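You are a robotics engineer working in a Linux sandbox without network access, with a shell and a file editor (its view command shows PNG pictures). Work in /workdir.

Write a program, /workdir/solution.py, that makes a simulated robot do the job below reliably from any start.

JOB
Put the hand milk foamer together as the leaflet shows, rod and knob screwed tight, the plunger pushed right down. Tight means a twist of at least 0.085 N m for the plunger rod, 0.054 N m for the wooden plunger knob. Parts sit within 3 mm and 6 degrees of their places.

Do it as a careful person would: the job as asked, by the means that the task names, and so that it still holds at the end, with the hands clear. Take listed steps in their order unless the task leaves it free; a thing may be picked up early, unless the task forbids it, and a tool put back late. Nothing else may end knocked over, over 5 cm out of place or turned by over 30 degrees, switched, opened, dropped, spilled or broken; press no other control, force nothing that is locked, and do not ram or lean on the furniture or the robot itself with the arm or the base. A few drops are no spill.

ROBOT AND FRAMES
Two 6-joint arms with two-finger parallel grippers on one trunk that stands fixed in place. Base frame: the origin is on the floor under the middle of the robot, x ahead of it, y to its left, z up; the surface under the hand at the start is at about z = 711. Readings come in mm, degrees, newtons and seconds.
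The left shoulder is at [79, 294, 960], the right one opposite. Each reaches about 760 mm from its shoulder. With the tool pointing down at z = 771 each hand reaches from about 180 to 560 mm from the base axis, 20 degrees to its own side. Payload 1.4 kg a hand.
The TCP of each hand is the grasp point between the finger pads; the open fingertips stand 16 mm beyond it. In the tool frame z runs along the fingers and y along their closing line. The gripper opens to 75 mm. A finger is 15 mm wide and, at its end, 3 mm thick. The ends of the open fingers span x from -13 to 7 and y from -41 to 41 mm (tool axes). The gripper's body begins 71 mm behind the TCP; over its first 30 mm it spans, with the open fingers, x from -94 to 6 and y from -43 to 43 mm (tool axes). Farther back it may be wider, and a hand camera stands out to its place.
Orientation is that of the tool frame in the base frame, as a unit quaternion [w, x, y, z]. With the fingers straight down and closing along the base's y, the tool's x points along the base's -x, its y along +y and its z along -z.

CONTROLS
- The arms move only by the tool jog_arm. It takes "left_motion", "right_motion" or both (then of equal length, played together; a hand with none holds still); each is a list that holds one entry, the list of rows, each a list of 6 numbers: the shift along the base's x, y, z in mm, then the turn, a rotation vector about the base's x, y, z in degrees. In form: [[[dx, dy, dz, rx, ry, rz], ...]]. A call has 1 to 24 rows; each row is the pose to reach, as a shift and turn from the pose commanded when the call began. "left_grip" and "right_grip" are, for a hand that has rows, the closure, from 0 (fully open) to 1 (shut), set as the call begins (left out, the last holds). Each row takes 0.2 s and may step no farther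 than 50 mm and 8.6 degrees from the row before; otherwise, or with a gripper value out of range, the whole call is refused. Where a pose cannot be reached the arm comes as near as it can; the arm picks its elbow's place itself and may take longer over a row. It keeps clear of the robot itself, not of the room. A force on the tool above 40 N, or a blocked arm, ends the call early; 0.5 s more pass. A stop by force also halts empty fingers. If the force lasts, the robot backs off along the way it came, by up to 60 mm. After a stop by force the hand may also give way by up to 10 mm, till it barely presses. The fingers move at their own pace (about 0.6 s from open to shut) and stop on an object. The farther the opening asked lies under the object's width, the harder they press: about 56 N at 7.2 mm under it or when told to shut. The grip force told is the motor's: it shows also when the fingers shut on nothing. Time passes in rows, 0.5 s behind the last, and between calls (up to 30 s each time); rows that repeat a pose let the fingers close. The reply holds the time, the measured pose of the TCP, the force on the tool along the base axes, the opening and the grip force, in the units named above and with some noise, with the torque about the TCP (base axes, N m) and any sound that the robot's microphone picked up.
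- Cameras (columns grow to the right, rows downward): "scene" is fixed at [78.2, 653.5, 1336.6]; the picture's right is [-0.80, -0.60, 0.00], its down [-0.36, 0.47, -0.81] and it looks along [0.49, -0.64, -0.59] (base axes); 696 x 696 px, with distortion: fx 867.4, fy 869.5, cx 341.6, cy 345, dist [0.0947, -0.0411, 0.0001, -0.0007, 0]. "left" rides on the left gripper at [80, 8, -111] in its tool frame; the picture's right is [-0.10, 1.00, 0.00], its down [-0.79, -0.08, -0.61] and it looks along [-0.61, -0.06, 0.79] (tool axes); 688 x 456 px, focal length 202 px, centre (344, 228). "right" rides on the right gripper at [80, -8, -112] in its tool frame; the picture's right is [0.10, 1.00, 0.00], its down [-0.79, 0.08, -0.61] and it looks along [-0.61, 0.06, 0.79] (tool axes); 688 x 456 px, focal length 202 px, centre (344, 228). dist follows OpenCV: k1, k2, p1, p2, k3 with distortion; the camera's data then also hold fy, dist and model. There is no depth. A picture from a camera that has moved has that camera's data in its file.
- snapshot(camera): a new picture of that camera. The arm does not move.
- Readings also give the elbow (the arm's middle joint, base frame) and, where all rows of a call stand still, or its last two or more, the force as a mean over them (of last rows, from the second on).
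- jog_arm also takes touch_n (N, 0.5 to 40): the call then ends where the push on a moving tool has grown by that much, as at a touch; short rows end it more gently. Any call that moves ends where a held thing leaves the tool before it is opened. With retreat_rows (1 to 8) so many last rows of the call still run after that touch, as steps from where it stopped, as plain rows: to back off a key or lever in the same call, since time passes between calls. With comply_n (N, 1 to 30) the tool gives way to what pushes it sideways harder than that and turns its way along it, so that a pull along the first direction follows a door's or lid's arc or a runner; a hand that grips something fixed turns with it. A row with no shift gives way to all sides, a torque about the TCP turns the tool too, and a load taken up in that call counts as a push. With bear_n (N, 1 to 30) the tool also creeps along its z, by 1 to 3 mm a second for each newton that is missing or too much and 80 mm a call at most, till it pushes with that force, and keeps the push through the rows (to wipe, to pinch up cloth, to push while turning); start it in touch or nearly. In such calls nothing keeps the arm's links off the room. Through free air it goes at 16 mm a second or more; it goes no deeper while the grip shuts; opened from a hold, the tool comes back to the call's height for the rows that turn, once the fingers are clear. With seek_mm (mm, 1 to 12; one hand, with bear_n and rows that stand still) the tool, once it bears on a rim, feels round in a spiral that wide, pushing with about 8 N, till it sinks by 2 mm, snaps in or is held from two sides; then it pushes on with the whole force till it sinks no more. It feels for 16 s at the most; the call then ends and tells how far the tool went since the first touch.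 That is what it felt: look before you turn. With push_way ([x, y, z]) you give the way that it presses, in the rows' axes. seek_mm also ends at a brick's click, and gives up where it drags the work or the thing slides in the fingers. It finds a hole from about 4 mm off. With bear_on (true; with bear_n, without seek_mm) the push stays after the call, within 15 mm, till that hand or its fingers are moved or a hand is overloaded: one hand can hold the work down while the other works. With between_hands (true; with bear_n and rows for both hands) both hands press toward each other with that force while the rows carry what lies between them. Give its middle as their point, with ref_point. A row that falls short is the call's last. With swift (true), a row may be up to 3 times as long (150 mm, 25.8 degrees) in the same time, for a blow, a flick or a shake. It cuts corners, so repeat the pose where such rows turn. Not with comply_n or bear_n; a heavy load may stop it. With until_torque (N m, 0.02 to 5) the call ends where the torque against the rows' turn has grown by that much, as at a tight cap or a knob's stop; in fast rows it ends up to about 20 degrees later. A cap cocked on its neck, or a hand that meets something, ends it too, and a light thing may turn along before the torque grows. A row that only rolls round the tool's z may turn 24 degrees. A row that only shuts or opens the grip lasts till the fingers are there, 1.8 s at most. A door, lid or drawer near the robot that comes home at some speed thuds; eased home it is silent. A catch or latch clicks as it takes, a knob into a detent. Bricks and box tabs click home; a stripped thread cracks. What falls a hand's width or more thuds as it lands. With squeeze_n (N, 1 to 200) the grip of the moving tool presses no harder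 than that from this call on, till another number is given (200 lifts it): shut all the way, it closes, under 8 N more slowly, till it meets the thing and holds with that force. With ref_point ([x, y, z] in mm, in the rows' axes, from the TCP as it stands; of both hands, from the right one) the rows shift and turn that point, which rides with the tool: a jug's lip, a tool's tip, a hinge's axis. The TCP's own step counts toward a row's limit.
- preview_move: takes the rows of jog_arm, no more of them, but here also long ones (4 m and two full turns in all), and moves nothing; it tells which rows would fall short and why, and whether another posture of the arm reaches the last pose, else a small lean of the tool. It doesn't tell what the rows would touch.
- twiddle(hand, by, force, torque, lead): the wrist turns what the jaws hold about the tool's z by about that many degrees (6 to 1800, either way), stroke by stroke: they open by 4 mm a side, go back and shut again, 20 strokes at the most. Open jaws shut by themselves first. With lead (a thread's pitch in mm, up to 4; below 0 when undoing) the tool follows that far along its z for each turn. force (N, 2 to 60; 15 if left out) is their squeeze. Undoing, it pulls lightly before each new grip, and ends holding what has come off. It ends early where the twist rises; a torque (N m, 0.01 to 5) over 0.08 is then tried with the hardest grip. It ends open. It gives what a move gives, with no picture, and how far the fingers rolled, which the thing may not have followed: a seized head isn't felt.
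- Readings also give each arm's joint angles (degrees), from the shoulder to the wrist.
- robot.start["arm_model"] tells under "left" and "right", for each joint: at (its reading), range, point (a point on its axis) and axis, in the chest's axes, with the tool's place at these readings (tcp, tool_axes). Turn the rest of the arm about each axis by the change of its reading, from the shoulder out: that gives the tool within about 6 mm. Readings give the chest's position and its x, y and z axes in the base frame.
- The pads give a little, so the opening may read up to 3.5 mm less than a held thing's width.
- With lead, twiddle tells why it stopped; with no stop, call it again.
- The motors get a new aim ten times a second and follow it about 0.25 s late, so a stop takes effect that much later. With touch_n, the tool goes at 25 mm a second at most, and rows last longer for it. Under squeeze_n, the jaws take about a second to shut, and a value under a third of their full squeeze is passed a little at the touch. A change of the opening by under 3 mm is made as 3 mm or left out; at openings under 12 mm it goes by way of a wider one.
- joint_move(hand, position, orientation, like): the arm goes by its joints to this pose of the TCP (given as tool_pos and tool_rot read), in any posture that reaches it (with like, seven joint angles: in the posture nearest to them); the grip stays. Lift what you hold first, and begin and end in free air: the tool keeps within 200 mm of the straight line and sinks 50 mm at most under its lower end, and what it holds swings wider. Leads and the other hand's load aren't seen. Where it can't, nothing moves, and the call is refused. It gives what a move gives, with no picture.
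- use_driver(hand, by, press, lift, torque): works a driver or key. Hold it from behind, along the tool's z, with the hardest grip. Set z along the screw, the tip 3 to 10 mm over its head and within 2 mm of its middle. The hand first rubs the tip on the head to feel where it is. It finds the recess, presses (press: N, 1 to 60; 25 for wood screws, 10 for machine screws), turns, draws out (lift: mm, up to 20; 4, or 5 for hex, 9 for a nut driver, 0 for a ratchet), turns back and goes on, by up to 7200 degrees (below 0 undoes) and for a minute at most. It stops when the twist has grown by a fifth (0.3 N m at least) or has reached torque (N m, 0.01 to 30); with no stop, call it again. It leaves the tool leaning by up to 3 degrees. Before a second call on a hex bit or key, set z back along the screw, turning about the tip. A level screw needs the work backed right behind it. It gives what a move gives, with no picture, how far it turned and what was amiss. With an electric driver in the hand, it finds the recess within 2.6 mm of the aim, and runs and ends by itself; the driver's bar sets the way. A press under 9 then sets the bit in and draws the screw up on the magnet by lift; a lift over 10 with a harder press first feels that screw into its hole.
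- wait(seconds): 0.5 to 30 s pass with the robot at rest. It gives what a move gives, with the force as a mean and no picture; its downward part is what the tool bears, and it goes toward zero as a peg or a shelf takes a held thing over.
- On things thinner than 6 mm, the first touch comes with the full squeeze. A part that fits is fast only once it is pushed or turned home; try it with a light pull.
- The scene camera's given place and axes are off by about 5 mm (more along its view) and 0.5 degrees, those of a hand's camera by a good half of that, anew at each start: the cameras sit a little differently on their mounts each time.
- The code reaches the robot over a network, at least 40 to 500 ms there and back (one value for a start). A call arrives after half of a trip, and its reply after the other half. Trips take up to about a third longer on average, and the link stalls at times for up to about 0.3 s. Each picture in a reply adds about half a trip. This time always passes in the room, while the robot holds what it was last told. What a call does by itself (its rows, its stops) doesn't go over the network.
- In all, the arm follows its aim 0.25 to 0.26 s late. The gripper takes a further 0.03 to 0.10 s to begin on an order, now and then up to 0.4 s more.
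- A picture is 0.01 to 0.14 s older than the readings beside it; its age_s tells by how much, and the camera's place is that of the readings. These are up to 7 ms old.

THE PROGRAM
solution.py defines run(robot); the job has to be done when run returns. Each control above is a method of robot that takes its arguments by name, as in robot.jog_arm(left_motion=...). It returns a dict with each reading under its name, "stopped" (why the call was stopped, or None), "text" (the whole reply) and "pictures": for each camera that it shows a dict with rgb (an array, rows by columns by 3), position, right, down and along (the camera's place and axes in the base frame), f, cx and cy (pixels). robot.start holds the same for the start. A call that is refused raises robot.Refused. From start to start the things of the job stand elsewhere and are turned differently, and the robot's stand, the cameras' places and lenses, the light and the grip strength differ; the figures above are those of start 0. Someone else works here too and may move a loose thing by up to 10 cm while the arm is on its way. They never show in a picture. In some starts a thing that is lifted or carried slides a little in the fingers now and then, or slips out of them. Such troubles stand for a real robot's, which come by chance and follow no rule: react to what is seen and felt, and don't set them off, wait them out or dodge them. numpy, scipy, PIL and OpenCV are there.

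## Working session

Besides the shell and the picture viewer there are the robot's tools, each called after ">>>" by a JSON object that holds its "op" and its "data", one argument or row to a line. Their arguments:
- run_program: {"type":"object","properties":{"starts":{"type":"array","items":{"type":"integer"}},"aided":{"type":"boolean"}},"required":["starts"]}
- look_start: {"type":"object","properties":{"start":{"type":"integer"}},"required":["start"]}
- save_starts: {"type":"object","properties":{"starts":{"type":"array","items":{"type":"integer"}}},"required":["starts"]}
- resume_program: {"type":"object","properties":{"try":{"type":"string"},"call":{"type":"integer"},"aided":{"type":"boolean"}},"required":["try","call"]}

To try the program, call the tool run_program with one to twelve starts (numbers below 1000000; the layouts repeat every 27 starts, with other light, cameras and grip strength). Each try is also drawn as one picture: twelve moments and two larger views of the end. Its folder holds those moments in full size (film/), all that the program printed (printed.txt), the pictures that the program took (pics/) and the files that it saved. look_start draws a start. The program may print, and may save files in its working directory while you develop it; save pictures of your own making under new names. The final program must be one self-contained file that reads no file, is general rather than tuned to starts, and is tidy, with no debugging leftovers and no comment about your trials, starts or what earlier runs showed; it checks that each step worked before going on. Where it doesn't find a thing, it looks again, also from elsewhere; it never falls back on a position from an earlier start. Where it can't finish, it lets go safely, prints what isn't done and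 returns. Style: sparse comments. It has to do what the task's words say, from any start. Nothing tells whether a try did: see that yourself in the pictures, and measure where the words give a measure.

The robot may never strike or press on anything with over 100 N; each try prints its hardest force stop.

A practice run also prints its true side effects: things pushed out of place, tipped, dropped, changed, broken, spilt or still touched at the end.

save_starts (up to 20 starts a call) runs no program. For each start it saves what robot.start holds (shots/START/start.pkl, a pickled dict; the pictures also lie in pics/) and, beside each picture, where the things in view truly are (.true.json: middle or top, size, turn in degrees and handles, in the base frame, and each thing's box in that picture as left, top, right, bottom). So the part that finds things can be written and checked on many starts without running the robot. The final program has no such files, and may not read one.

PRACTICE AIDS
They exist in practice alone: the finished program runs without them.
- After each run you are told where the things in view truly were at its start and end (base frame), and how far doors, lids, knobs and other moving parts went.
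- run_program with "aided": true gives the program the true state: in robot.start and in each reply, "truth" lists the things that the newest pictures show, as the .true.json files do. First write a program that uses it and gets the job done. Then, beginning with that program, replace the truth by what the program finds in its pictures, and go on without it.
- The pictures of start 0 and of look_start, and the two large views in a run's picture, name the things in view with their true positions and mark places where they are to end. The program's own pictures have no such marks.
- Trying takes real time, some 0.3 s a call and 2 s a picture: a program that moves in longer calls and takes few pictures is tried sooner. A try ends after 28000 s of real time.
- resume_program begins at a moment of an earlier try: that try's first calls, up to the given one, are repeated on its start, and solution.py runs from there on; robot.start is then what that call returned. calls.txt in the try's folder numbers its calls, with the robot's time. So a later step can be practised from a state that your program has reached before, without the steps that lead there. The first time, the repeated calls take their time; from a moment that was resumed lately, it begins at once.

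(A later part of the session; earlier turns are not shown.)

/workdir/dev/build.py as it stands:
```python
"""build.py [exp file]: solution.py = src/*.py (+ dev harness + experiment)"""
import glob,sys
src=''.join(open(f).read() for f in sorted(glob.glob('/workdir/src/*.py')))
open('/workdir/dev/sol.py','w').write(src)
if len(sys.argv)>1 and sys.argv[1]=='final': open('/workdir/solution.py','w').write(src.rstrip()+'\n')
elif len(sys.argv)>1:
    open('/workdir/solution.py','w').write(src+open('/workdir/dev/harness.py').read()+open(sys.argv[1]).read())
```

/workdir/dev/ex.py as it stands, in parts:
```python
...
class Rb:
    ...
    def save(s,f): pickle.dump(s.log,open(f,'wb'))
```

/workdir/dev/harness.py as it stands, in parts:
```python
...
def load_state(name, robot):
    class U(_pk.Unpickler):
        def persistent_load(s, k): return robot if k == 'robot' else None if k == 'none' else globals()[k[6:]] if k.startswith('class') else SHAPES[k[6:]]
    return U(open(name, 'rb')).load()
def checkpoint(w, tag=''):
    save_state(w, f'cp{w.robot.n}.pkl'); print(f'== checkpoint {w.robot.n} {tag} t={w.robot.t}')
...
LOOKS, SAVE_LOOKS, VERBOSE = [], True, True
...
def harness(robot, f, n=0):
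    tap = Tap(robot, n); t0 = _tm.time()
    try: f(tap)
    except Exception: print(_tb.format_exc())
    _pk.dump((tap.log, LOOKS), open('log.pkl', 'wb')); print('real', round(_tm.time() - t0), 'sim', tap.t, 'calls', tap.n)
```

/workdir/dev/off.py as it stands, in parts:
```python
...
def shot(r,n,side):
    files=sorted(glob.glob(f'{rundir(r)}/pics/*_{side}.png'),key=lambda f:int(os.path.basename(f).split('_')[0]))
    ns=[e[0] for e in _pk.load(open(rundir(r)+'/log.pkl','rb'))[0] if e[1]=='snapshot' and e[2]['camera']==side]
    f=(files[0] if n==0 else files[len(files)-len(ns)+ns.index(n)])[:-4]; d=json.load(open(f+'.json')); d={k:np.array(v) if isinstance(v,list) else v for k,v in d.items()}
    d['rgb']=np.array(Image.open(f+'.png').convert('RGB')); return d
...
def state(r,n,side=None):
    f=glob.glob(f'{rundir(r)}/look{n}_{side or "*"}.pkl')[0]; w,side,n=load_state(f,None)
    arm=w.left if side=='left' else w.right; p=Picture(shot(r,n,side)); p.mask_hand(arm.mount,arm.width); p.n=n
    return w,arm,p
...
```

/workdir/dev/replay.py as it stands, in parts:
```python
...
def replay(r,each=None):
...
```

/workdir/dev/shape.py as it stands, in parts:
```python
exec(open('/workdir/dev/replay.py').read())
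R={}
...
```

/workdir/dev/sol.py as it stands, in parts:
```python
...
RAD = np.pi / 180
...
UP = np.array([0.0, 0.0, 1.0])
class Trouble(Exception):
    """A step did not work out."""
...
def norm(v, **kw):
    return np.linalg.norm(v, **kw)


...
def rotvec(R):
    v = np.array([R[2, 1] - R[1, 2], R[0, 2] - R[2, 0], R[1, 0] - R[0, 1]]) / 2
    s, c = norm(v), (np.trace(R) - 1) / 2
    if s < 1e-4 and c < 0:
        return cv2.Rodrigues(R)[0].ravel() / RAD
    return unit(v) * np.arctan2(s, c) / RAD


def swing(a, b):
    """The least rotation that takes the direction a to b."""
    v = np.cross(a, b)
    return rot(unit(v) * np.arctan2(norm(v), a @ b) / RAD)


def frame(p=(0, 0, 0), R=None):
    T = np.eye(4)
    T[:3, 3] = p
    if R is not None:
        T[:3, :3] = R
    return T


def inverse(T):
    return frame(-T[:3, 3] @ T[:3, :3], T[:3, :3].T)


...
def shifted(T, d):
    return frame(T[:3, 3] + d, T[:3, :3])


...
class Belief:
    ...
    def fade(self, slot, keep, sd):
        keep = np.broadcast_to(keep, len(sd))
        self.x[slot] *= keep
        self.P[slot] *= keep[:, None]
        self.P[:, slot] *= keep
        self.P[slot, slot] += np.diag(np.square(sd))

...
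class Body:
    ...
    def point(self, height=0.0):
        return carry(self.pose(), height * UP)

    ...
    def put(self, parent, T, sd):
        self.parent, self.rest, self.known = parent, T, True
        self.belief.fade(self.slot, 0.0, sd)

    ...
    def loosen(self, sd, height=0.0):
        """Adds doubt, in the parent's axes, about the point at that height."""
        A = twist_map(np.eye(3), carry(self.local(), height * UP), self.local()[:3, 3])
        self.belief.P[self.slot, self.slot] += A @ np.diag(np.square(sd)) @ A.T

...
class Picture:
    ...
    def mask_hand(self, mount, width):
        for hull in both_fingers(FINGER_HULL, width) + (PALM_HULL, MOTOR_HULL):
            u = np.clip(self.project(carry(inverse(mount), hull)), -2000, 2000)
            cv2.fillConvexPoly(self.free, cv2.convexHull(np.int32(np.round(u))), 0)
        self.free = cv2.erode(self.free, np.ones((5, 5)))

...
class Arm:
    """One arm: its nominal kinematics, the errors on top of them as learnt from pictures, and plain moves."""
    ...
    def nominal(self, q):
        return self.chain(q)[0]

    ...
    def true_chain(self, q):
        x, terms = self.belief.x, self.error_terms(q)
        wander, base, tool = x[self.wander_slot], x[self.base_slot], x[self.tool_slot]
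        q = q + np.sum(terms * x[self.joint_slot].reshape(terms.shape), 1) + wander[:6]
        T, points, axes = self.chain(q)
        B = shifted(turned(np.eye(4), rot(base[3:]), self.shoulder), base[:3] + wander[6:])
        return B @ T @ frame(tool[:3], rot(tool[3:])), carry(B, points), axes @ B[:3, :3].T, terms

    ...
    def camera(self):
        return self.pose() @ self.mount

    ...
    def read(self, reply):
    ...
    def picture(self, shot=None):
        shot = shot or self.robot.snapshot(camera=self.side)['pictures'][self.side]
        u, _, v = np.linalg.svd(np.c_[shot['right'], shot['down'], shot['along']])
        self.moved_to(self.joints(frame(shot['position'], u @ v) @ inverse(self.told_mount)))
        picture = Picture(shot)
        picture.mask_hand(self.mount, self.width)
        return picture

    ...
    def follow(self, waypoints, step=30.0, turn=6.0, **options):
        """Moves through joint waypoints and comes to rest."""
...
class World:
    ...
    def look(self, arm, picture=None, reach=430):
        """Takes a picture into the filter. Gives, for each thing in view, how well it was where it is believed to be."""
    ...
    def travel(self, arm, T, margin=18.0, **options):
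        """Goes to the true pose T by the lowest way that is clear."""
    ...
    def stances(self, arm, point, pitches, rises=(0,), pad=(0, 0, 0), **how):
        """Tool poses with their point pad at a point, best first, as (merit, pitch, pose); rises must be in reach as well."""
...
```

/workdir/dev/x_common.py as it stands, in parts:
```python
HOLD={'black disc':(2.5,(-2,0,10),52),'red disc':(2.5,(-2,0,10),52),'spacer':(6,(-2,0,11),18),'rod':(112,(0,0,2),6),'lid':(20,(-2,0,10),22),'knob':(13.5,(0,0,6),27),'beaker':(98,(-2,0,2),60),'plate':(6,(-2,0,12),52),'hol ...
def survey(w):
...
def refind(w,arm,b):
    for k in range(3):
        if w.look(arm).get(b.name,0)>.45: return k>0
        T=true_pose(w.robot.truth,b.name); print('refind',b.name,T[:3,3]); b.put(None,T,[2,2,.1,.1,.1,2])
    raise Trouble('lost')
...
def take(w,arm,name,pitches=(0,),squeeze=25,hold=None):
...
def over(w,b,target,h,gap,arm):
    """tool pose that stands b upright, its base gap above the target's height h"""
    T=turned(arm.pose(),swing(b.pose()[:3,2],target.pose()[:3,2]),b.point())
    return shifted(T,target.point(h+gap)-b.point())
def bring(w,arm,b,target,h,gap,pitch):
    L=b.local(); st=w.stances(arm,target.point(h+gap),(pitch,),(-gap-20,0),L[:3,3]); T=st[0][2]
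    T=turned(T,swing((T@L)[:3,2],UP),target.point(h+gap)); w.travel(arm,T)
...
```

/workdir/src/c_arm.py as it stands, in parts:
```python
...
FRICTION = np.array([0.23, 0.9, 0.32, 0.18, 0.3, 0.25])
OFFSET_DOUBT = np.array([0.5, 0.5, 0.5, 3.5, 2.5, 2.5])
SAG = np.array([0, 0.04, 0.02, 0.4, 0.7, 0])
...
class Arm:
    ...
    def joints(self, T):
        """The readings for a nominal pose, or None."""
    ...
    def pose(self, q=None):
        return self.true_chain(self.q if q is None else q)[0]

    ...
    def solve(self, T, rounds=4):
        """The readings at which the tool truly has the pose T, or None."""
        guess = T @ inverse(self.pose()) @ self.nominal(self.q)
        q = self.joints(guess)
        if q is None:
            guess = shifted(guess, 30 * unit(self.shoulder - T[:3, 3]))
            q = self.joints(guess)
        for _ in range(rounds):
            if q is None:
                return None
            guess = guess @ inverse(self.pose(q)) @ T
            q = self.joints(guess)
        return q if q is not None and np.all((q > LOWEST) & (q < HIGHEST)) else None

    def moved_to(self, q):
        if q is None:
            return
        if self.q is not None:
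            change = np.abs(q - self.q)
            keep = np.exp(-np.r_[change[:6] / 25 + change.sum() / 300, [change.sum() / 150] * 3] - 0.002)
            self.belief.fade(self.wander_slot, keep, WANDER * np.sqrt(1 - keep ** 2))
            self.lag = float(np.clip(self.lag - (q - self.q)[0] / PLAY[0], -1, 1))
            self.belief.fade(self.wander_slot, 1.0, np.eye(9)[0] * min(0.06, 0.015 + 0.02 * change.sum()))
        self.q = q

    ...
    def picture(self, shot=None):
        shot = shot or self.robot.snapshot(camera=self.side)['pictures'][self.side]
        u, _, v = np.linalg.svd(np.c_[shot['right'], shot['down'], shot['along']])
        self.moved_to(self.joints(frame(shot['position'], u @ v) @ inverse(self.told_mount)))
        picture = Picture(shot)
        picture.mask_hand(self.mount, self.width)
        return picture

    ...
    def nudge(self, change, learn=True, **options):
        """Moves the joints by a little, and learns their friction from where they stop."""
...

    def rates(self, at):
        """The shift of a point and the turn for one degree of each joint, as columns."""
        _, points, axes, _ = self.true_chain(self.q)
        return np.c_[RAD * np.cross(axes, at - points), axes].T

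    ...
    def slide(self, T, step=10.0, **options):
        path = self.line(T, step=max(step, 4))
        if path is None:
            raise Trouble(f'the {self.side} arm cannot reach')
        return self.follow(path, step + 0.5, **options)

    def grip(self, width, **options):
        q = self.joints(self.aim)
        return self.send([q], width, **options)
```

```bash
cd /workdir; cat > dev/t1.py <<'E'
exec(open('/workdir/dev/replay.py').read())
mode=sys.argv[1]
if mode=='jog':
    def pic(s,shot=None):
        p=Picture(shot); p.mask_hand(s.mount,s.width); p.q=s.q.copy(); p.n=0; return p
    Arm.picture=pic
for r in ('10:2','10:16','10:10'):
    LOOKS.clear(); w=replay(r)
    for a in w.arms:
        I=np.array([l['inn'] for l in LOOKS if l['side']==a.side and len(l['seen'])>1][6:]); n=norm(I,axis=1)
        print(mode,r,a.side,len(n),np.percentile(n,[50,90]),I.std(0),'play',w.belief.x[a.joint_slot].reshape(6,5)[:,4])
E
(python3 dev/t1.py jog > /tmp/a.txt &  sleep 2; python3 dev/t1.py pic > /tmp/b.txt; wait); cat /tmp/a.txt /tmp/b.txt
```

```text
jog 10:2 left 24 [0.58 0.96] [0.36 0.44 0.25] play [0.09 0.   0.   0.06 0.06 0.  ]
jog 10:2 right 24 [0.52 1.15] [0.36 0.54 0.3 ] play [0.06 0.   0.   0.05 0.05 0.  ]
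jog 10:16 left 24 [0.59 0.79] [0.31 0.34 0.28] play [0.09 0.   0.   0.04 0.04 0.  ]
jog 10:16 right 23 [0.46 0.74] [0.38 0.32 0.18] play [0.08 0.   0.   0.04 0.03 0.  ]
jog 10:10 left 24 [0.54 1.08] [0.44 0.51 0.28] play [0.06 0.   0.   0.05 0.04 0.  ]
jog 10:10 right 24 [0.52 0.92] [0.36 0.38 0.21] play [0.06 0.   0.   0.07 0.04 0.  ]
pic 10:2 left 24 [0.51 0.83] [0.35 0.41 0.24] play [0.11 0.   0.   0.06 0.06 0.  ]
pic 10:2 right 24 [0.55 1.11] [0.36 0.59 0.29] play [0.06 0.   0.   0.02 0.05 0.  ]
pic 10:16 left 24 [0.47 0.79] [0.28 0.34 0.28] play [0.12 0.   0.   0.03 0.06 0.  ]
pic 10:16 right 23 [0.38 0.71] [0.31 0.29 0.14] play [0.1  0.   0.   0.04 0.04 0.  ]
pic 10:10 left 24 [0.46 1.04] [0.41 0.45 0.19] play [0.08 0.   0.   0.04 0.04 0.  ]
pic 10:10 right 24 [0.41 0.88] [0.35 0.35 0.19] play [0.06 0.   0.   0.07 0.04 0.  ]
```

```bash
cd /workdir; python3 - <<'E'
s=open('src/c_arm.py').read()
s=s.replace("""        u, _, v = np.linalg.svd(np.c_[shot['right'], shot['down'], shot['along']])
        self.moved_to(self.joints(frame(shot['position'], u @ v) @ inverse(self.told_mount)))
""","")
s=s.replace("""        if q is None:
            return
        if self.q is not None:""","""        if self.q is not None:""")
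s=s.replace("""    def rates(self, at):""","""    def inch(self, at, shift, turn=(0, 0, 0), **options):
        \"\"\"Shifts a point by a few millimetres, with the joints that do so most finely.\"\"\"
        weight = np.array([1, 1, 0.5, 0.2, 0.2, 0])
        A = self.rates(at) * weight[:, None]
        change = np.linalg.solve(A.T @ A + np.diag(COARSENESS ** 2), A.T @ (np.r_[shift, turn] * weight))
        change[[0, 2]] *= np.abs(change[[0, 2]]) > 0.2
        free, fixed = [1, 3, 4, 5], A[:, [0, 2]] @ change[[0, 2]]
        A = A[:, free]
        change[free] = np.linalg.solve(A.T @ A + np.diag(COARSENESS[free] ** 2), A.T @ (np.r_[shift, turn] * weight - fixed))
        return self.nudge(change, **options)

    def rates(self, at):""")
s=s.replace("OFFSET_DOUBT =","COARSENESS = np.array([0.8, 0.1, 0.8, 0.1, 0.1, 0.04])\nSTIFFNESS = np.array([80, 80, 80, 10, 10, 10]) * RAD\nOFFSET_DOUBT =",1)
open('src/c_arm.py','w').write(s)
E
cat > dev/x6.py <<'E'
def hover(w,arm,b,t,h,gap,off=np.zeros(3),tol=.45):
    for it in range(9):
        e=t.point(h+gap)+off-b.point(); lean=rotvec(swing(b.pose()[:3,2],t.pose()[:3,2]))
        if norm(e[:2])<tol and abs(e[2])<1 and norm(lean)<1.5: break
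        if norm(e)>5 or norm(lean)>2: arm.slide(shifted(over(w,b,t,h,gap+1,arm),off),4); w.look(arm)
        else: arm.inch(b.point(),e,lean)
        print('      hover',e,lean,'->',t.point(h+gap)+off-b.point())
def insert(w,arm,b,t,h):
    for k in range(12):
        off=np.r_[np.cos(k*2.4),np.sin(k*2.4),0]*.55*np.sqrt(k)
        hover(w,arm,b,t,h,2,off); w.look(arm); hover(w,arm,b,t,h,2,off)
        hit=b.point()-t.point(h); arm.inch(b.point(),-UP*(hit[2]+4),learn=False); f=arm.force; t.loosen([1,1,0,0,0,0]); w.look(arm); e=b.point()-t.point(h)
        print('   peck',k,'hit',hit,'after',e,'F',f)
        if -1.8<e[2]<-.3: arm.inch(b.point(),-UP*4,learn=False); t.loosen([1,1,0,0,0,0]); w.look(arm); e=b.point()-t.point(h); print('    again',e,arm.force)
        if e[2]<-1.8: return
        arm.inch(b.point(),UP*3,learn=False); t.loosen([.5,.5,0,0,0,0]); w.look(arm)
    raise Trouble('no hole')
def stack(w,arm,name,seat,first=False):
    P=w['plate']; D=w[name]
    if not first:
        pit=take(w,arm,name); bring(w,arm,D,P,37,15,pit); refind(w,arm,P)
    insert(w,arm,D,P,37)
    arm.slide(shifted(arm.pose(),UP*(P.point(seat+4)-D.point())[2]),3); P.loosen([2,2,0,0,0,0]); w.look(arm); print('   low',D.point()-P.point(seat),arm.force)
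    arm.grip(min(75,HOLD[name][2]+16)); D.put(P,frame(seat*UP),[.3,.3,.2,.1,.1,1]); P.loosen([1,1,0,0,0,0])
    arm.slide(shifted(arm.pose(),45*UP)); w.look(arm); checkpoint(w,name)
def exp(robot):
    w=World(robot); survey(w); L=w.left; P=w['plate']
    w.travel(L,w.stances(L,P.point(70),(0,))[0][2]); refind(w,L,P); w.look(L); refind(w,L,P)
    stack(w,L,'black disc',8.7); stack(w,L,'spacer',13.7); stack(w,L,'red disc',23.7)
    D=w['rod']; pit=take(w,L,'rod',(0,10,20),40); checkpoint(w,'rod held')
    L.slide(shifted(L.pose(),10*UP)); bring(w,L,D,P,37,15,pit); refind(w,L,P); hover(w,L,D,P,37,3); w.look(L); checkpoint(w,'rod over'); print(L.lead)
def run(robot): harness(robot,exp)
E
cat dev/x_common.py dev/x6.py > dev/e6.py; python3 dev/build.py dev/e6.py
```

```text
(no output)
```

>>> {"op": "run_program", "data": {
  "starts": [8],
  "aided": true
}}

```text
start 8: the program ran to its end; ended at 82 s after 48 calls; force stops 0; side effects: hf holder is still touched; picture: runs/016_start8/film.png
truly, at the start (base frame, mm): copper beaker holder middle [520.0, 152.0, 758.0], turned -153.0 degrees; foamer beaker middle [501.0, 298.0, 768.0], turned -171.0 degrees; plunger foot plate middle [407.0, 156.0, 729.0], turned -41.0 degrees; black mesh disc middle [383.0, 54.0, 735.0], turned -80.0 degrees; blue spacer middle [469.0, 58.0, 716.0], turned 48.0 degrees; red mesh disc middle [400.0, -37.0, 735.0], turned -80.0 degrees; copper foamer lid middle [391.0, 293.0, 724.0], turned 114.0 degrees; plunger rod middle [475.0, -7.0, 783.0], turned -82.0 degrees; wooden plunger knob middle [386.0, -133.0, 723.0], turned 153.0 degrees; disc rest middle [391.0, 9.0, 726.0], turned -80.0 degrees; pebble middle [524.0, -142.0, 798.0], turned 42.0 degrees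; pebble middle [538.0, -100.0, 797.0], turned -4.0 degrees; bamboo plant middle [580.0, -137.0, 1018.0], turned -80.0 degrees; rod stand middle [475.0, -7.0, 722.0], turned -82.0 degrees; pebble middle [538.0, -160.0, 797.0], turned -70.0 degrees; pebble middle [560.0, -93.0, 798.0], turned -12.0 degrees
truly, at the end (base frame, mm): copper beaker holder middle [521.0, 152.0, 758.0], turned -153.0 degrees; foamer beaker middle [501.0, 298.0, 768.0], turned -171.0 degrees; plunger foot plate middle [405.0, 157.0, 729.0], turned -41.0 degrees; black mesh disc middle [406.0, 156.0, 722.0], turned -24.0 degrees; blue spacer middle [469.0, 58.0, 716.0], turned 48.0 degrees; red mesh disc middle [400.0, -36.0, 735.0], turned -80.0 degrees; copper foamer lid middle [391.0, 293.0, 724.0], turned 114.0 degrees; plunger rod middle [475.0, -7.0, 783.0], turned -82.0 degrees; wooden plunger knob middle [386.0, -133.0, 723.0], turned 153.0 degrees; rod stand middle [475.0, -7.0, 722.0], turned -82.0 degrees; disc rest middle [391.0, 9.0, 726.0], turned -80.0 degrees; pebble middle [538.0, -100.0, 797.0], turned -4.0 degrees; pebble middle [560.0, -93.0, 798.0], turned -12.0 degrees; pebble middle [582.0, -100.0, 798.0], turned -73.0 degrees; pebble middle [524.0, -142.0, 798.0], turned 42.0 degrees; bamboo plant middle [580.0, -137.0, 1018.0], turned -80.0 degrees
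.15  0.57 10.75] [ 0.  0. -1.]
  look[28] l plate:0.57 holde:0.82 red d:0.96 space:1.00 stand:0.70 rod:0.22 handl:0.27 black:0.96
   in hand [-3.12 -0.03 11.08] [ 0.  0. -1.] [0.11 0.37 0.52 0.35 0.32 2.24] 51.2
  look[30] l black:0.89 lid:0.82 holde:0.55 plate:0.69 red d:0.98 knob:1.00 handl:0.61 rod:0.67 beake:0.66
  look[32] l lid:0.78 black:0.90 plate:0.79 red d:0.96 knob:1.00 rod:0.67 handl:0.60 beake:0.69
      hover [  1.09   0.15 -11.92] [ 0.1  -0.44 -0.  ] -> [ 1.68 -0.86  0.24]
      hover [ 1.68 -0.86  0.24] [-0.1  -0.31 -0.  ] -> [-0.66  0.27 -0.4 ]
      hover [-0.66  0.27 -0.4 ] [0.13 0.28 0.  ] -> [ 1.28 -0.29  0.08]
      hover [ 1.28 -0.29  0.08] [ 0.02 -0.02  0.  ] -> [ 0.21 -0.2   0.1 ]
  look[36] l lid:0.82 black:0.89 plate:0.72 red d:0.97 knob:1.00 rod:0.75 handl:0.50 beake:0.66
      hover [ 0.52 -0.25  0.08] [-0.01  0.2   0.  ] -> [ 0.25 -0.2   0.2 ]
  look[39] l black:0.90 lid:0.77 red d:0.96 knob:1.00 plate:0.73 rod:0.69 handl:0.43 beake:0.70
   peck 0 hit [-0.25  0.2   1.8 ] after [-1.15  0.31 -5.22] F [-0.5 -0.7  0.5]
  look[41] l black:0.96 lid:0.82 red d:0.98 stand:0.79 knob:1.00 rod:0.61 handl:0.38 plate:0.80 beake:0.62
   low [ 0.06 -0.32 12.47] [-1.6 -0.7  4.2]
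  look[44] l lid:0.82 holde:0.57 red d:0.96 knob:1.00 plate:0.59 black:0.27 rod:0.78 handl:0.72 beake:0.66
== checkpoint 44 black disc t=75.8
take spacer merit 12.9 pitch 0 q [25.05 80.98 30.77 74.73 87.7  44.92]
  look[46] l lid:0.06 plate:0.05 black:0.09 red d:0.06 stand:0.16 knob:0.00 space:0.02 handl:0.30 rod:0.22 beake:0.15
refind spacer [469.  58. 711.]
  look[47] l lid:0.06 plate:0.05 black:0.10 red d:0.03 stand:0.17 knob:0.00 handl:0.18 rod:0.22 space:0.00 beake:0.06
refind spacer [469.  58. 711.]
  look[48] l lid:0.11 plate:0.15 black:0.14 red d:0.07 stand:0.15 knob:0.00 handl:0.14 rod:0.31 space:0.00 beake:0.07
refind spacer [469.  58. 711.]
Traceback (most recent call last):
  File "solution.py", line 948, in harness
    try: f(tap)
         ~^^^^^
  File "solution.py", line 1019, in exp
    stack(w,L,'black disc',8.7); stack(w,L,'spacer',13.7); stack(w,L,'red disc',23.7)
                                 ~~~~~^^^^^^^^^^^^^^^^^^^
  File "solution.py", line 1011, in stack
    pit=take(w,arm,name); bring(w,arm,D,P,37,15,pit); refind(w,arm,P)
  File "solution.py", line 977, in take
    if not refind(w,arm,b): break
           ~~~~~~^^^^^^^^^
  File "solution.py", line 965, in refind
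    raise Trouble('lost')
<run_path>.Trouble: lost

real 118 sim 80.6 calls 48
```

```bash
cd /workdir; python3 dev/off.py 16 41,44,46,48 >/dev/null; python3 - <<'E'
import pickle,numpy as np
np.set_printoptions(precision=2,suppress=True,linewidth=200)
log,L=pickle.load(open('runs/016_start8/log.pkl','rb'))
for n,name,kw,r in log[-10:]:
    if name=='jog_arm': print(n,len(kw['left_motion'][0]),r['left_tool_pos'],r['left_joint angles'],r['left_wrist_force'],r['left_torque'])
E
```

```text
40 14 [406.6, 163.6, 746.0] [20.6, 53.7, 0.0, 83.0, 50.1, 87.8, -0.8] [-1.6, -0.7, 4.2] [-0.13, -0.47, -0.01]
42 1 [408.3, 162.7, 744.9] [20.6, 53.7, 0.0, 83.1, 49.4, 87.8, -0.8] [0.5, 0.0, 0.6] [0.0, 0.02, -0.01]
43 9 [407.7, 163.4, 789.4] [20.6, 48.3, 0.0, 81.8, 56.1, 87.8, -0.9] [1.2, 0.2, 0.1] [0.03, 0.01, 0.0]
45 18 [463.7, 69.4, 768.0] [25.0, 79.2, 0.0, 26.9, 82.8, 87.5, 44.7] [3.3, -2.0, -0.3] [0.02, -0.03, 0.04]
```

View /workdir/view/a.png

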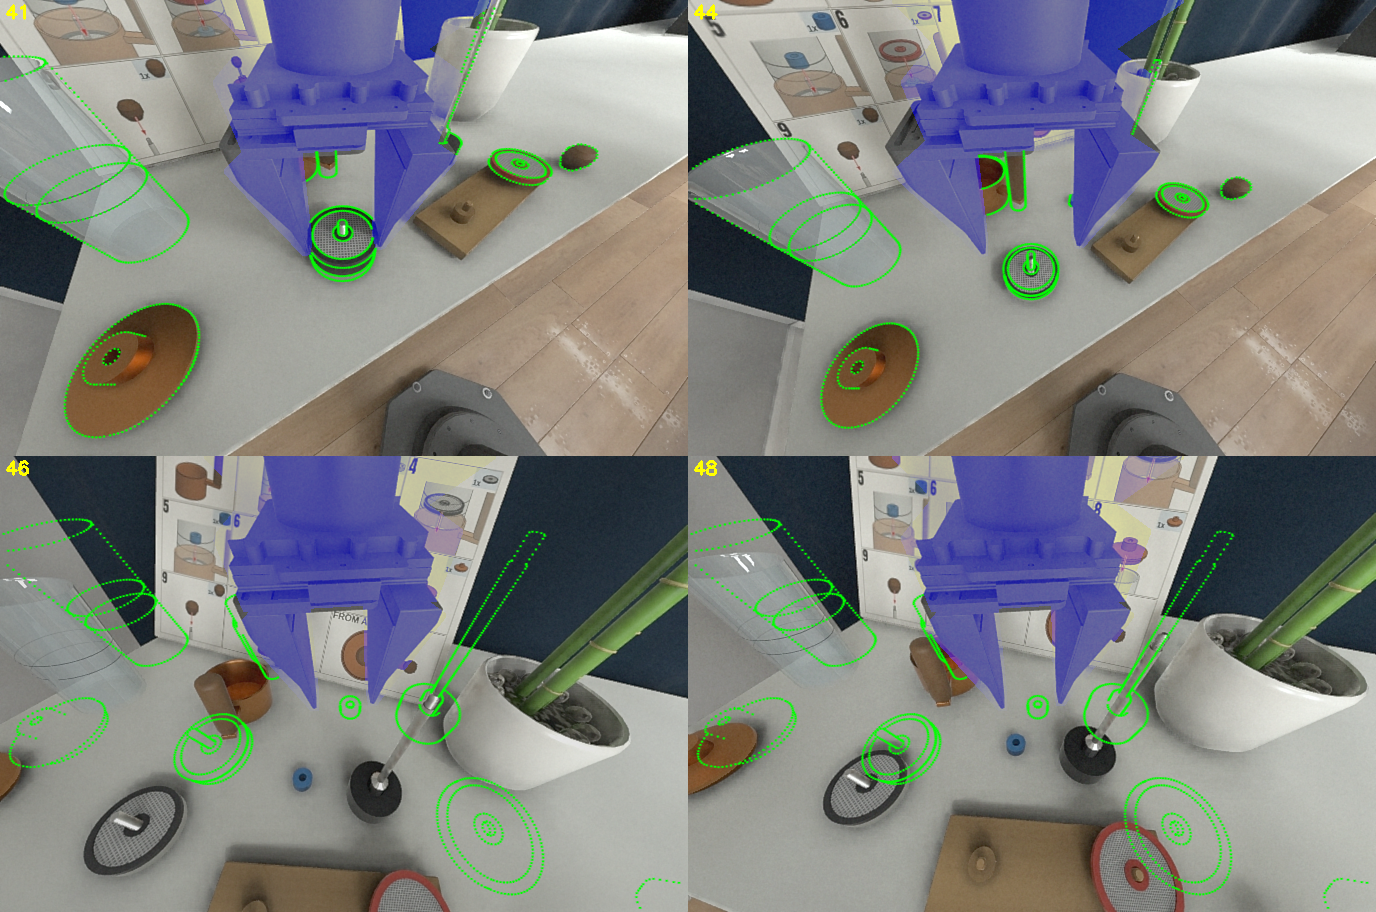

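```bash
cd /workdir; cat > dev/t1.py <<'E'
exec(open('/workdir/dev/replay.py').read())
w,a,p=state(16,46); print(a.q, a.joints(a.aim), a.pose()[:3,3])
for n in (44,46,47,48):
    sh=shot(16,n,'left'); u,_,v=np.linalg.svd(np.c_[sh['right'],sh['down'],sh['along']]); T=frame(sh['position'],u@v)@inverse(a.told_mount); print(n,a.joints(T),T[:3,3],sh['age_s'])
log,L=_pk.load(open('runs/016_start8/log.pkl','rb')); e=[x for x in log if x[0]==45][0]; print(np.array(e[2]['left_motion'][0])); print(e[3]['text'])
E
python3 dev/t1.py; tail -8 runs/016_start8/calls.txt | cut -c1-200; ls runs/016_start8/pics | tail
```

```text
[25.02 79.21 26.91 82.82 87.49 44.7 ] [25.08 77.96 27.17 81.62 87.59 44.87] [458.67  60.5  762.34]
44 [20.51 48.18 82.04 55.96 87.81 -0.94] [407.36 164.04 789.58] 0.03
46 [25.   78.59 27.37 81.75 87.56 44.62] [467.92  67.93 770.09] 0.024
47 [25.01 78.63 27.57 81.53 87.54 44.63] [467.75  67.84 768.86] 0.026
48 [25.   78.66 27.53 81.52 87.54 44.63] [467.92  67.81 768.79] 0.034
[[  1.8   -0.4   17.64  -0.26  -0.73  -0.06]
 [  1.72   0.36  30.99  -0.27  -0.73  -0.07]
 [  1.62   1.07  44.34  -0.28  -0.73  -0.07]
 [  4.94 -12.7   34.19   1.01   1.04   5.09]
 [ 12.75 -24.72  35.01   1.61   1.09  10.23]
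 [ 19.94 -36.61  35.53   2.23   1.15  15.37]
 [ 26.59 -48.08  35.7    2.93   1.15  20.5 ]
 [ 32.6  -59.31  35.56   3.64   1.14  25.63]
 [ 37.96 -70.23  35.11   4.34   1.13  30.76]
 [ 42.65 -80.78  34.36   5.05   1.1   35.88]
 [ 46.67 -90.89  33.32   5.76   1.06  41.01]
 [ 52.1  -94.07  15.1    5.51   0.81  41.02]
 [ 56.25 -96.64  -2.75   5.51   0.8   41.02]
 [ 59.09 -98.61 -20.23   5.76   1.03  41.01]
 [ 59.09 -98.61 -20.23   5.76   1.03  41.01]
 [ 59.09 -98.61 -20.23   5.76   1.03  41.01]
 [ 59.09 -98.61 -20.23   5.76   1.03  41.01]
 [ 61.43 -97.48 -16.21   5.5    0.5   41.01]]
time: 80.6
left_tool_pos: [463.7, 69.4, 768.0]
left_tool_rot: [-0.076, -0.171, 0.982, 0.027]
left_wrist_force: [3.3, -2.0, -0.3]
left_torque: [0.02, -0.03, 0.04]
left_gripper_width: 40.2
left_grip_force: 0.0
left_joint angles: [25.0, 79.2, 0.0, 26.9, 82.8, 87.5, 44.7]
left_elbow: [313.0, 181.9, 1009.1]
right_tool_pos: [300.3, -330.0, 958.4]
right_tool_rot: [0.085, 0.002, 0.996, 0.0]
right_wrist_force: [0.1, -0.3, -0.3]
right_torque: [-0.02, -0.03, 0.01]
right_gripper_width: 75.0
right_grip_force: 0.0
right_joint angles: [-6.7, -5.7, 0.0, 114.1, 62.0, 88.9, -6.4]
right_elbow: [53.9, -299.0, 1223.1]
left joints allow a turn about the tool's z of: [10.0, -70.0]
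chest position: [0.0, 0.0, 959.9]
chest axes: [[1.0, 0.0, 0.0], [0.0, 1.0, 0.0], [0.0, 0.0, 1.0]]
41 72.0 s snapshot
42 73.3 s jog_arm
43 75.8 s jog_arm
44 75.9 s snapshot
45 80.6 s jog_arm
46 80.8 s snapshot
47 81.2 s snapshot
48 81.6 s snapshot
052_left.json
052_left.png
055_left.json
055_left.png
058_left.json
058_left.png
059_left.json
059_left.png
060_left.json
060_left.png
```

View /workdir/runs/016_start8/film.png

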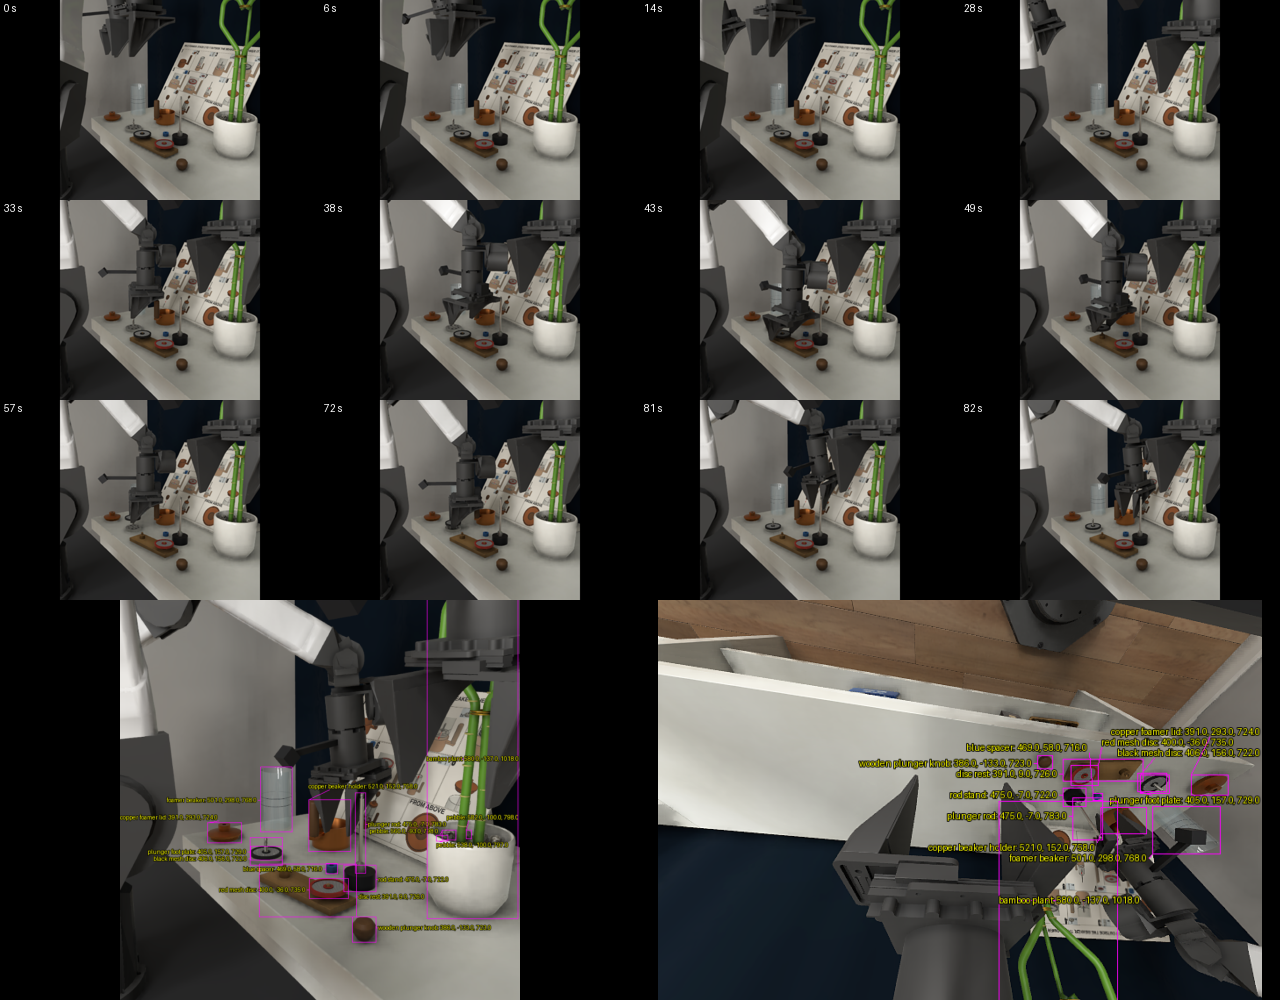

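```bash
cd /workdir; ls runs/016_start8/film; python3 - <<'E'
from PIL import Image
import glob,numpy as np
f=sorted(glob.glob('runs/016_start8/film/*'))
ims=[Image.open(x).convert('RGB') for x in f[-2:]]; print(ims[0].size)
a=np.hstack([np.array(i.resize((688,688))) for i in ims])
b=np.hstack([np.array(Image.open(f'runs/016_start8/pics/{n}_left.png').convert('RGB'))[::-1,::-1] for n in('058','059')])
Image.fromarray(np.vstack([a,b])).save('view/a.png')
E
```

```text
00_0s.png
01_6s.png
02_14s.png
03_28s.png
04_33s.png
05_38s.png
06_43s.png
07_49s.png
08_57s.png
09_72s.png
10_81s.png
11_82s.png
(640, 400)
```

View /workdir/view/a.png

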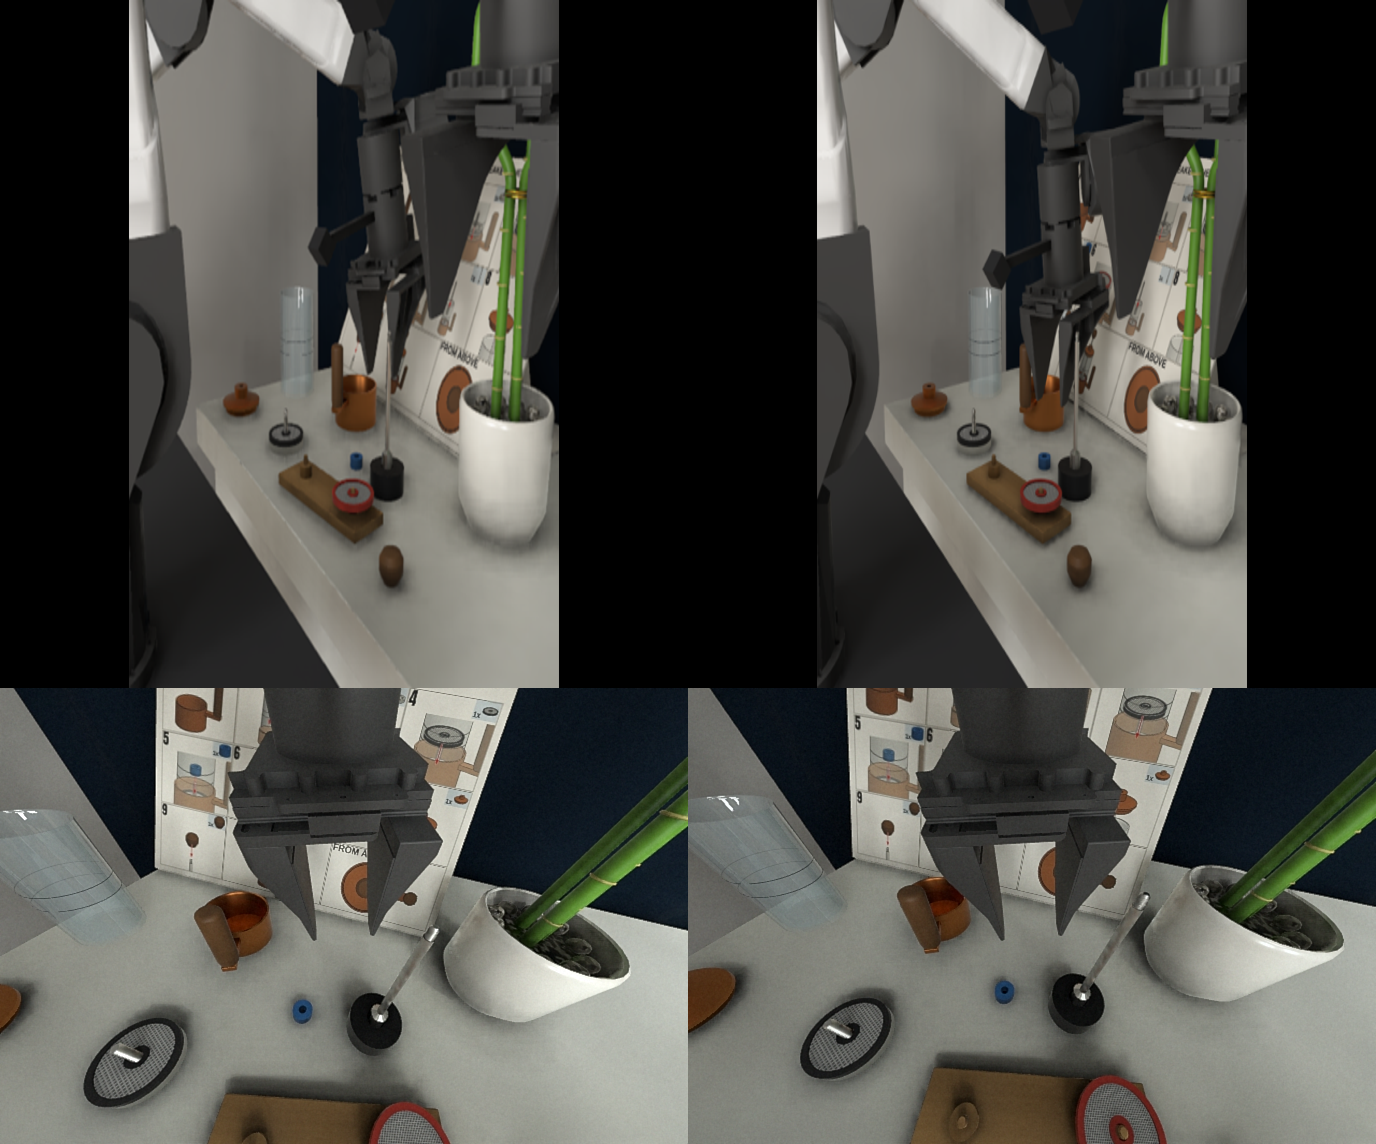

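```bash
cd /workdir; cat > dev/t1.py <<'E'
exec(open('/workdir/dev/replay.py').read())
w,a,p=state(16,46)
X=np.array([[405,157,748],[469,58,721],[475,-7,745],[475,-7,850],[400,-36,738],[383,54,741]],float)
U={46:[[117,1050-688],[302,1007-688],[379,1013-688],[432,932-688],[418,1160-688],[255,1155-688]],47:[[827-688,1028-688],[1004-688,988-688],[1082-688,992-688],[1144-688,897-688],[1127-688,1126-688],[963-688,1118-688]]}
K=np.array([[202.4,0,343.5],[0,202.4,227.5],[0,0,1]])
for n,u in U.items():
    u=np.array([687,455])-np.array(u,float); C=inverse(a.camera()); sel=[0,1,2,3] if n==46 else [0,1,2,3,4,5]
    ok,r,t=cv2.solvePnP(X[sel],u[sel],K,None,cv2.Rodrigues(C[:3,:3])[0],C[:3,3].copy().reshape(3,1),True)
    T=inverse(frame(t.ravel(),cv2.Rodrigues(r)[0]))@inverse(a.mount)
    print(n,T[:3,3],a.pose()[:3,3],rotvec(T[:3,:3]@a.pose()[:3,:3].T), cv2.projectPoints(X[sel],r,t,K,None)[0].reshape(-1,2)-u[sel])
    g=T@inverse(a.pose())@a.nominal(a.q); print(a.joints(g),a.q)
print(w.belief.x[a.joint_slot].reshape(6,5),w.belief.x[a.base_slot])
Tt,pts,ax,_=a.true_chain(a.q); print(pts)
E
python3 dev/t1.py
```

```text
46 [506.68  36.87 809.75] [458.67  60.5  762.34] [-4.05 -8.24  0.64] [[ 0.16  0.19]
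 [-0.08 -0.5 ]
 [-0.35  0.51]
 [ 0.12 -0.16]]
None [25.02 79.21 26.91 82.82 87.49 44.7 ]
47 [487.98  46.   803.17] [458.67  60.5  762.34] [-5.11 -9.72 -1.08] [[-1.24  0.84]
 [-0.72 -1.86]
 [ 0.3   1.77]
 [-0.9   2.38]
 [ 5.21 -0.31]
 [-2.51 -3.35]]
[25.02 69.08 36.03 72.9  87.04 43.59] [25.02 79.21 26.91 82.82 87.49 44.7 ]
[[ 0.56  0.    0.03  0.    0.1 ]
 [ 0.09  0.06 -0.03  0.04  0.  ]
 [ 0.13  0.02  0.03  0.02  0.  ]
 [-7.02 -0.01  0.    0.34  0.02]
 [ 1.47  0.   -0.    0.7   0.05]
 [ 0.34 -0.05 -0.    0.    0.  ]] [-28.98   2.52   6.23   0.32  -0.43  -0.24]
[[  31.06  302.56  966.25]
 [  49.08  293.87  966.33]
 [ 282.82  180.78 1013.99]
 [ 509.78   71.51 1000.76]
 [ 507.18   73.45  926.84]
 [ 507.18   73.45  926.84]]
```

```bash
cd /workdir; cat > dev/x7.py <<'E'
def exp(robot):
    global VERBOSE; VERBOSE=False
    w=load_state('/workdir/runs/016_start8/cp44.pkl',robot); L=w.left; B=w.belief
    L.slide(shifted(L.pose(),[-30,20,110])); w.look(L); w.look(L); x0,P0=B.x.copy(),B.P.copy()
    def probe(tag):
        T=L.pose(); x1,P1=B.x.copy(),B.P.copy(); p=L.picture()
        best=None
        for sd in (2,6,15):
            B.x,B.P=x1.copy(),P1.copy(); B.fade(L.wander_slot,1.,np.r_[0,0,0,[sd/5]*3,[sd]*3]); seen=w.look(L,p); sc=np.mean(list(seen.values()))
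            if best is None or sc>best[0]+.05: best=sc,L.pose()
            if sc>.65: break
        print(tag,'t',robot.t,'q',L.q,'err',best[1][:3,3]-T[:3,3],rotvec(best[1][:3,:3]@T[:3,:3].T),'share %.2f'%best[0]); B.x,B.P=x1,P1
    for q3 in (80,60,50,45,40,35,30,80,40,80):
        q2=38+(80-q3)*.55; L.follow([np.array([18,q2,q3,180-q2-q3,88,0])]); probe(q3)
        L.read(robot.wait(seconds=2)); probe('  ')
        if q3<46: L.read(robot.wait(seconds=4)); probe('  ')
def run(robot): harness(robot,exp,44)
E
cat dev/x_common.py dev/x7.py > dev/e7.py; python3 dev/build.py dev/e7.py; python3 - <<'E'
import pickle,numpy as np,glob
for f in sorted(glob.glob('runs/0*/log.pkl')):
    try: log,L=pickle.load(open(f,'rb')); print(f,np.sort([l['q'][2] for l in L])[:8].round())
    except Exception as e: pass
E
```

```text
runs/008_start8/log.pkl [ 80.  84.  90.  90. 108. 108. 112. 113.]
runs/009_start8/log.pkl [28. 32. 35. 42. 45. 53. 53. 56.]
runs/010_start10/log.pkl [32. 43. 49. 52. 53. 53. 60. 71.]
runs/010_start16/log.pkl [42. 54. 57. 63. 67. 69. 72. 73.]
runs/010_start19/log.pkl [25. 27. 29. 31. 32. 44. 45. 46.]
runs/010_start2/log.pkl [37. 43. 43. 44. 47. 51. 59. 60.]
runs/011_start8/log.pkl [74. 74. 75. 75. 81. 81. 81. 82.]
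runs/012_start8/log.pkl [84.]
runs/013_start8/log.pkl []
runs/014_start8/log.pkl [83. 84. 84. 84. 84. 85. 85. 85.]
runs/015_start8/log.pkl [83. 83. 84. 84. 84. 84. 84. 84.]
runs/016_start8/log.pkl [27. 27. 27. 73. 74. 74. 75. 81.]
```

>>> {"op": "resume_program", "data": {
  "try": "016_start8",
  "call": 44,
  "aided": true
}}

```text
start 8: the program ran to its end; ended at 169 s after 53 calls; force stops 0; side effects: none; picture: runs/017_start8/film.png
truly, at the start (base frame, mm): copper beaker holder middle [520.0, 152.0, 758.0], turned -153.0 degrees; foamer beaker middle [501.0, 298.0, 768.0], turned -171.0 degrees; plunger foot plate middle [407.0, 156.0, 729.0], turned -41.0 degrees; black mesh disc middle [383.0, 54.0, 735.0], turned -80.0 degrees; blue spacer middle [469.0, 58.0, 716.0], turned 48.0 degrees; red mesh disc middle [400.0, -37.0, 735.0], turned -80.0 degrees; copper foamer lid middle [391.0, 293.0, 724.0], turned 114.0 degrees; plunger rod middle [475.0, -7.0, 783.0], turned -82.0 degrees; wooden plunger knob middle [386.0, -133.0, 723.0], turned 153.0 degrees; disc rest middle [391.0, 9.0, 726.0], turned -80.0 degrees; pebble middle [524.0, -142.0, 798.0], turned 42.0 degrees; pebble middle [538.0, -100.0, 797.0], turned -4.0 degrees; bamboo plant middle [580.0, -137.0, 1018.0], turned -80.0 degrees; rod stand middle [475.0, -7.0, 722.0], turned -82.0 degrees; pebble middle [538.0, -160.0, 797.0], turned -70.0 degrees; pebble middle [560.0, -93.0, 798.0], turned -12.0 degrees
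truly, at the end (base frame, mm): copper beaker holder middle [521.0, 152.0, 758.0], turned -153.0 degrees; foamer beaker middle [501.0, 298.0, 768.0], turned -171.0 degrees; plunger foot plate middle [405.0, 157.0, 729.0], turned -41.0 degrees; black mesh disc middle [406.0, 156.0, 722.0], turned -24.0 degrees; blue spacer middle [469.0, 58.0, 716.0], turned 48.0 degrees; red mesh disc middle [400.0, -36.0, 735.0], turned -80.0 degrees; copper foamer lid middle [391.0, 293.0, 724.0], turned 114.0 degrees; plunger rod middle [475.0, -7.0, 783.0], turned -82.0 degrees; wooden plunger knob middle [386.0, -133.0, 723.0], turned 153.0 degrees; disc rest middle [391.0, 9.0, 726.0], turned -80.0 degrees; rod stand middle [475.0, -7.0, 722.0], turned -82.0 degrees; leaflet middle [704.0, 138.0, 844.0], turned -90.0 degrees; pebble middle [538.0, -100.0, 797.0], turned -4.0 degrees; pebble middle [560.0, -93.0, 798.0], turned -12.0 degrees; pebble middle [582.0, -100.0, 798.0], turned -73.0 degrees; bamboo plant middle [580.0, -137.0, 1018.0], turned -80.0 degrees
.02] share 0.70
   t 97.0 q [18.08 54.71 49.5  75.7  88.01 -0.  ] err [-4.11  1.23 -0.69] [0.06 0.11 0.14] share 0.71
45 t 99.5 q [18.12 57.79 44.97 77.96 87.99  0.  ] err [-6.09  1.49 -0.86] [0.19 0.15 0.11] share 0.69
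   t 102.7 q [18.1  57.77 44.96 77.97 88.    0.  ] err [-5.93  2.17 -1.3 ] [0.05 0.14 0.03] share 0.68
   t 107.9 q [18.09 57.74 44.98 77.95 88.   -0.  ] err [-3.85  1.18 -4.69] [0.03 0.03 0.11] share 0.56
40 t 110.4 q [18.1  60.24 40.6  79.77 88.   -0.  ] err [-8.37  2.96 -1.71] [0.09 0.11 0.1 ] share 0.68
   t 113.6 q [18.1  60.2  40.57 79.76 88.   -0.  ] err [-8.56  3.22 -2.21] [-0.01 -0.02  0.07] share 0.67
   t 118.8 q [18.09 60.22 40.49 79.77 88.   -0.  ] err [-8.48  2.81 -1.82] [0.13 0.13 0.14] share 0.66
35 t 121.1 q [18.06 62.82 35.59 81.68 88.01 -0.  ] err [-9.67  3.48 -5.63] [0.16 0.   0.27] share 0.46
   t 124.5 q [18.06 62.82 35.59 81.68 88.01 -0.  ] err [-12.2    4.44  -3.37] [-0.11 -0.13  0.05] share 0.68
   t 129.8 q [18.06 62.83 35.53 81.72 88.01 -0.  ] err [-12.04   4.21  -3.06] [0.08 0.12 0.13] share 0.68
30 t 132.0 q [18.12 65.73 28.23 84.52 87.99  0.  ] err [-19.48   7.11  -6.82] [0.15 0.38 0.14] share 0.70
   t 135.5 q [18.08 65.73 29.2  84.48 88.01 -0.  ] err [-19.11   6.93  -5.3 ] [0.06 0.08 0.13] share 0.68
   t 141.0 q [18.07 65.77 29.2  84.51 88.01 -0.  ] err [-19.31   7.08  -5.16] [0.07 0.07 0.14] share 0.67
  [84] STOP stopped in row 13 (left hand): the arm was blocked; the commanded pose is now the measured one
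  [84] stops so far: 1 | stopped in row 13 (left hand): the arm was blocked; the commanded pose is now the measured one
80 t 145.6 q [18.07 37.08 82.68 61.79 88.01 -0.1 ] err [-34.94  14.38 -22.38] [2.09 5.74 0.14] share 0.68
  [86] stops so far: 1
   t 149.2 q [18.05 37.09 82.11 61.62 88.02 -0.11] err [ 0.41  1.36 -0.18] [-0.02  0.21  0.14] share 0.71
  [88] stops so far: 1
40 t 152.7 q [18.03 61.74 35.84 80.62 87.99  0.1 ] err [-5.97  2.4  -0.09] [-0.35 -0.75 -0.01] share 0.66
  [90] stops so far: 1
   t 155.9 q [18.02 61.7  36.67 80.65 87.99  0.1 ] err [-9.23  3.51 -2.23] [0.05 0.03 0.03] share 0.68
  [92] stops so far: 1
   t 161.4 q [18.02 61.7  36.69 80.69 87.99  0.1 ] err [-7.52  2.53 -6.33] [ 0.01 -0.11  0.26] share 0.50
  [94] stops so far: 1
80 t 165.3 q [18.02 37.89 79.6  61.9  87.99 -0.1 ] err [-4.97  3.18 -3.92] [0.36 1.13 0.23] share 0.77
  [96] stops so far: 1
   t 168.4 q [17.99 37.9  79.6  61.9  88.   -0.1 ] err [ 0.04  1.04 -0.07] [0.02 0.11 0.2 ] share 0.77
real 122 sim 168.4 calls 97
```

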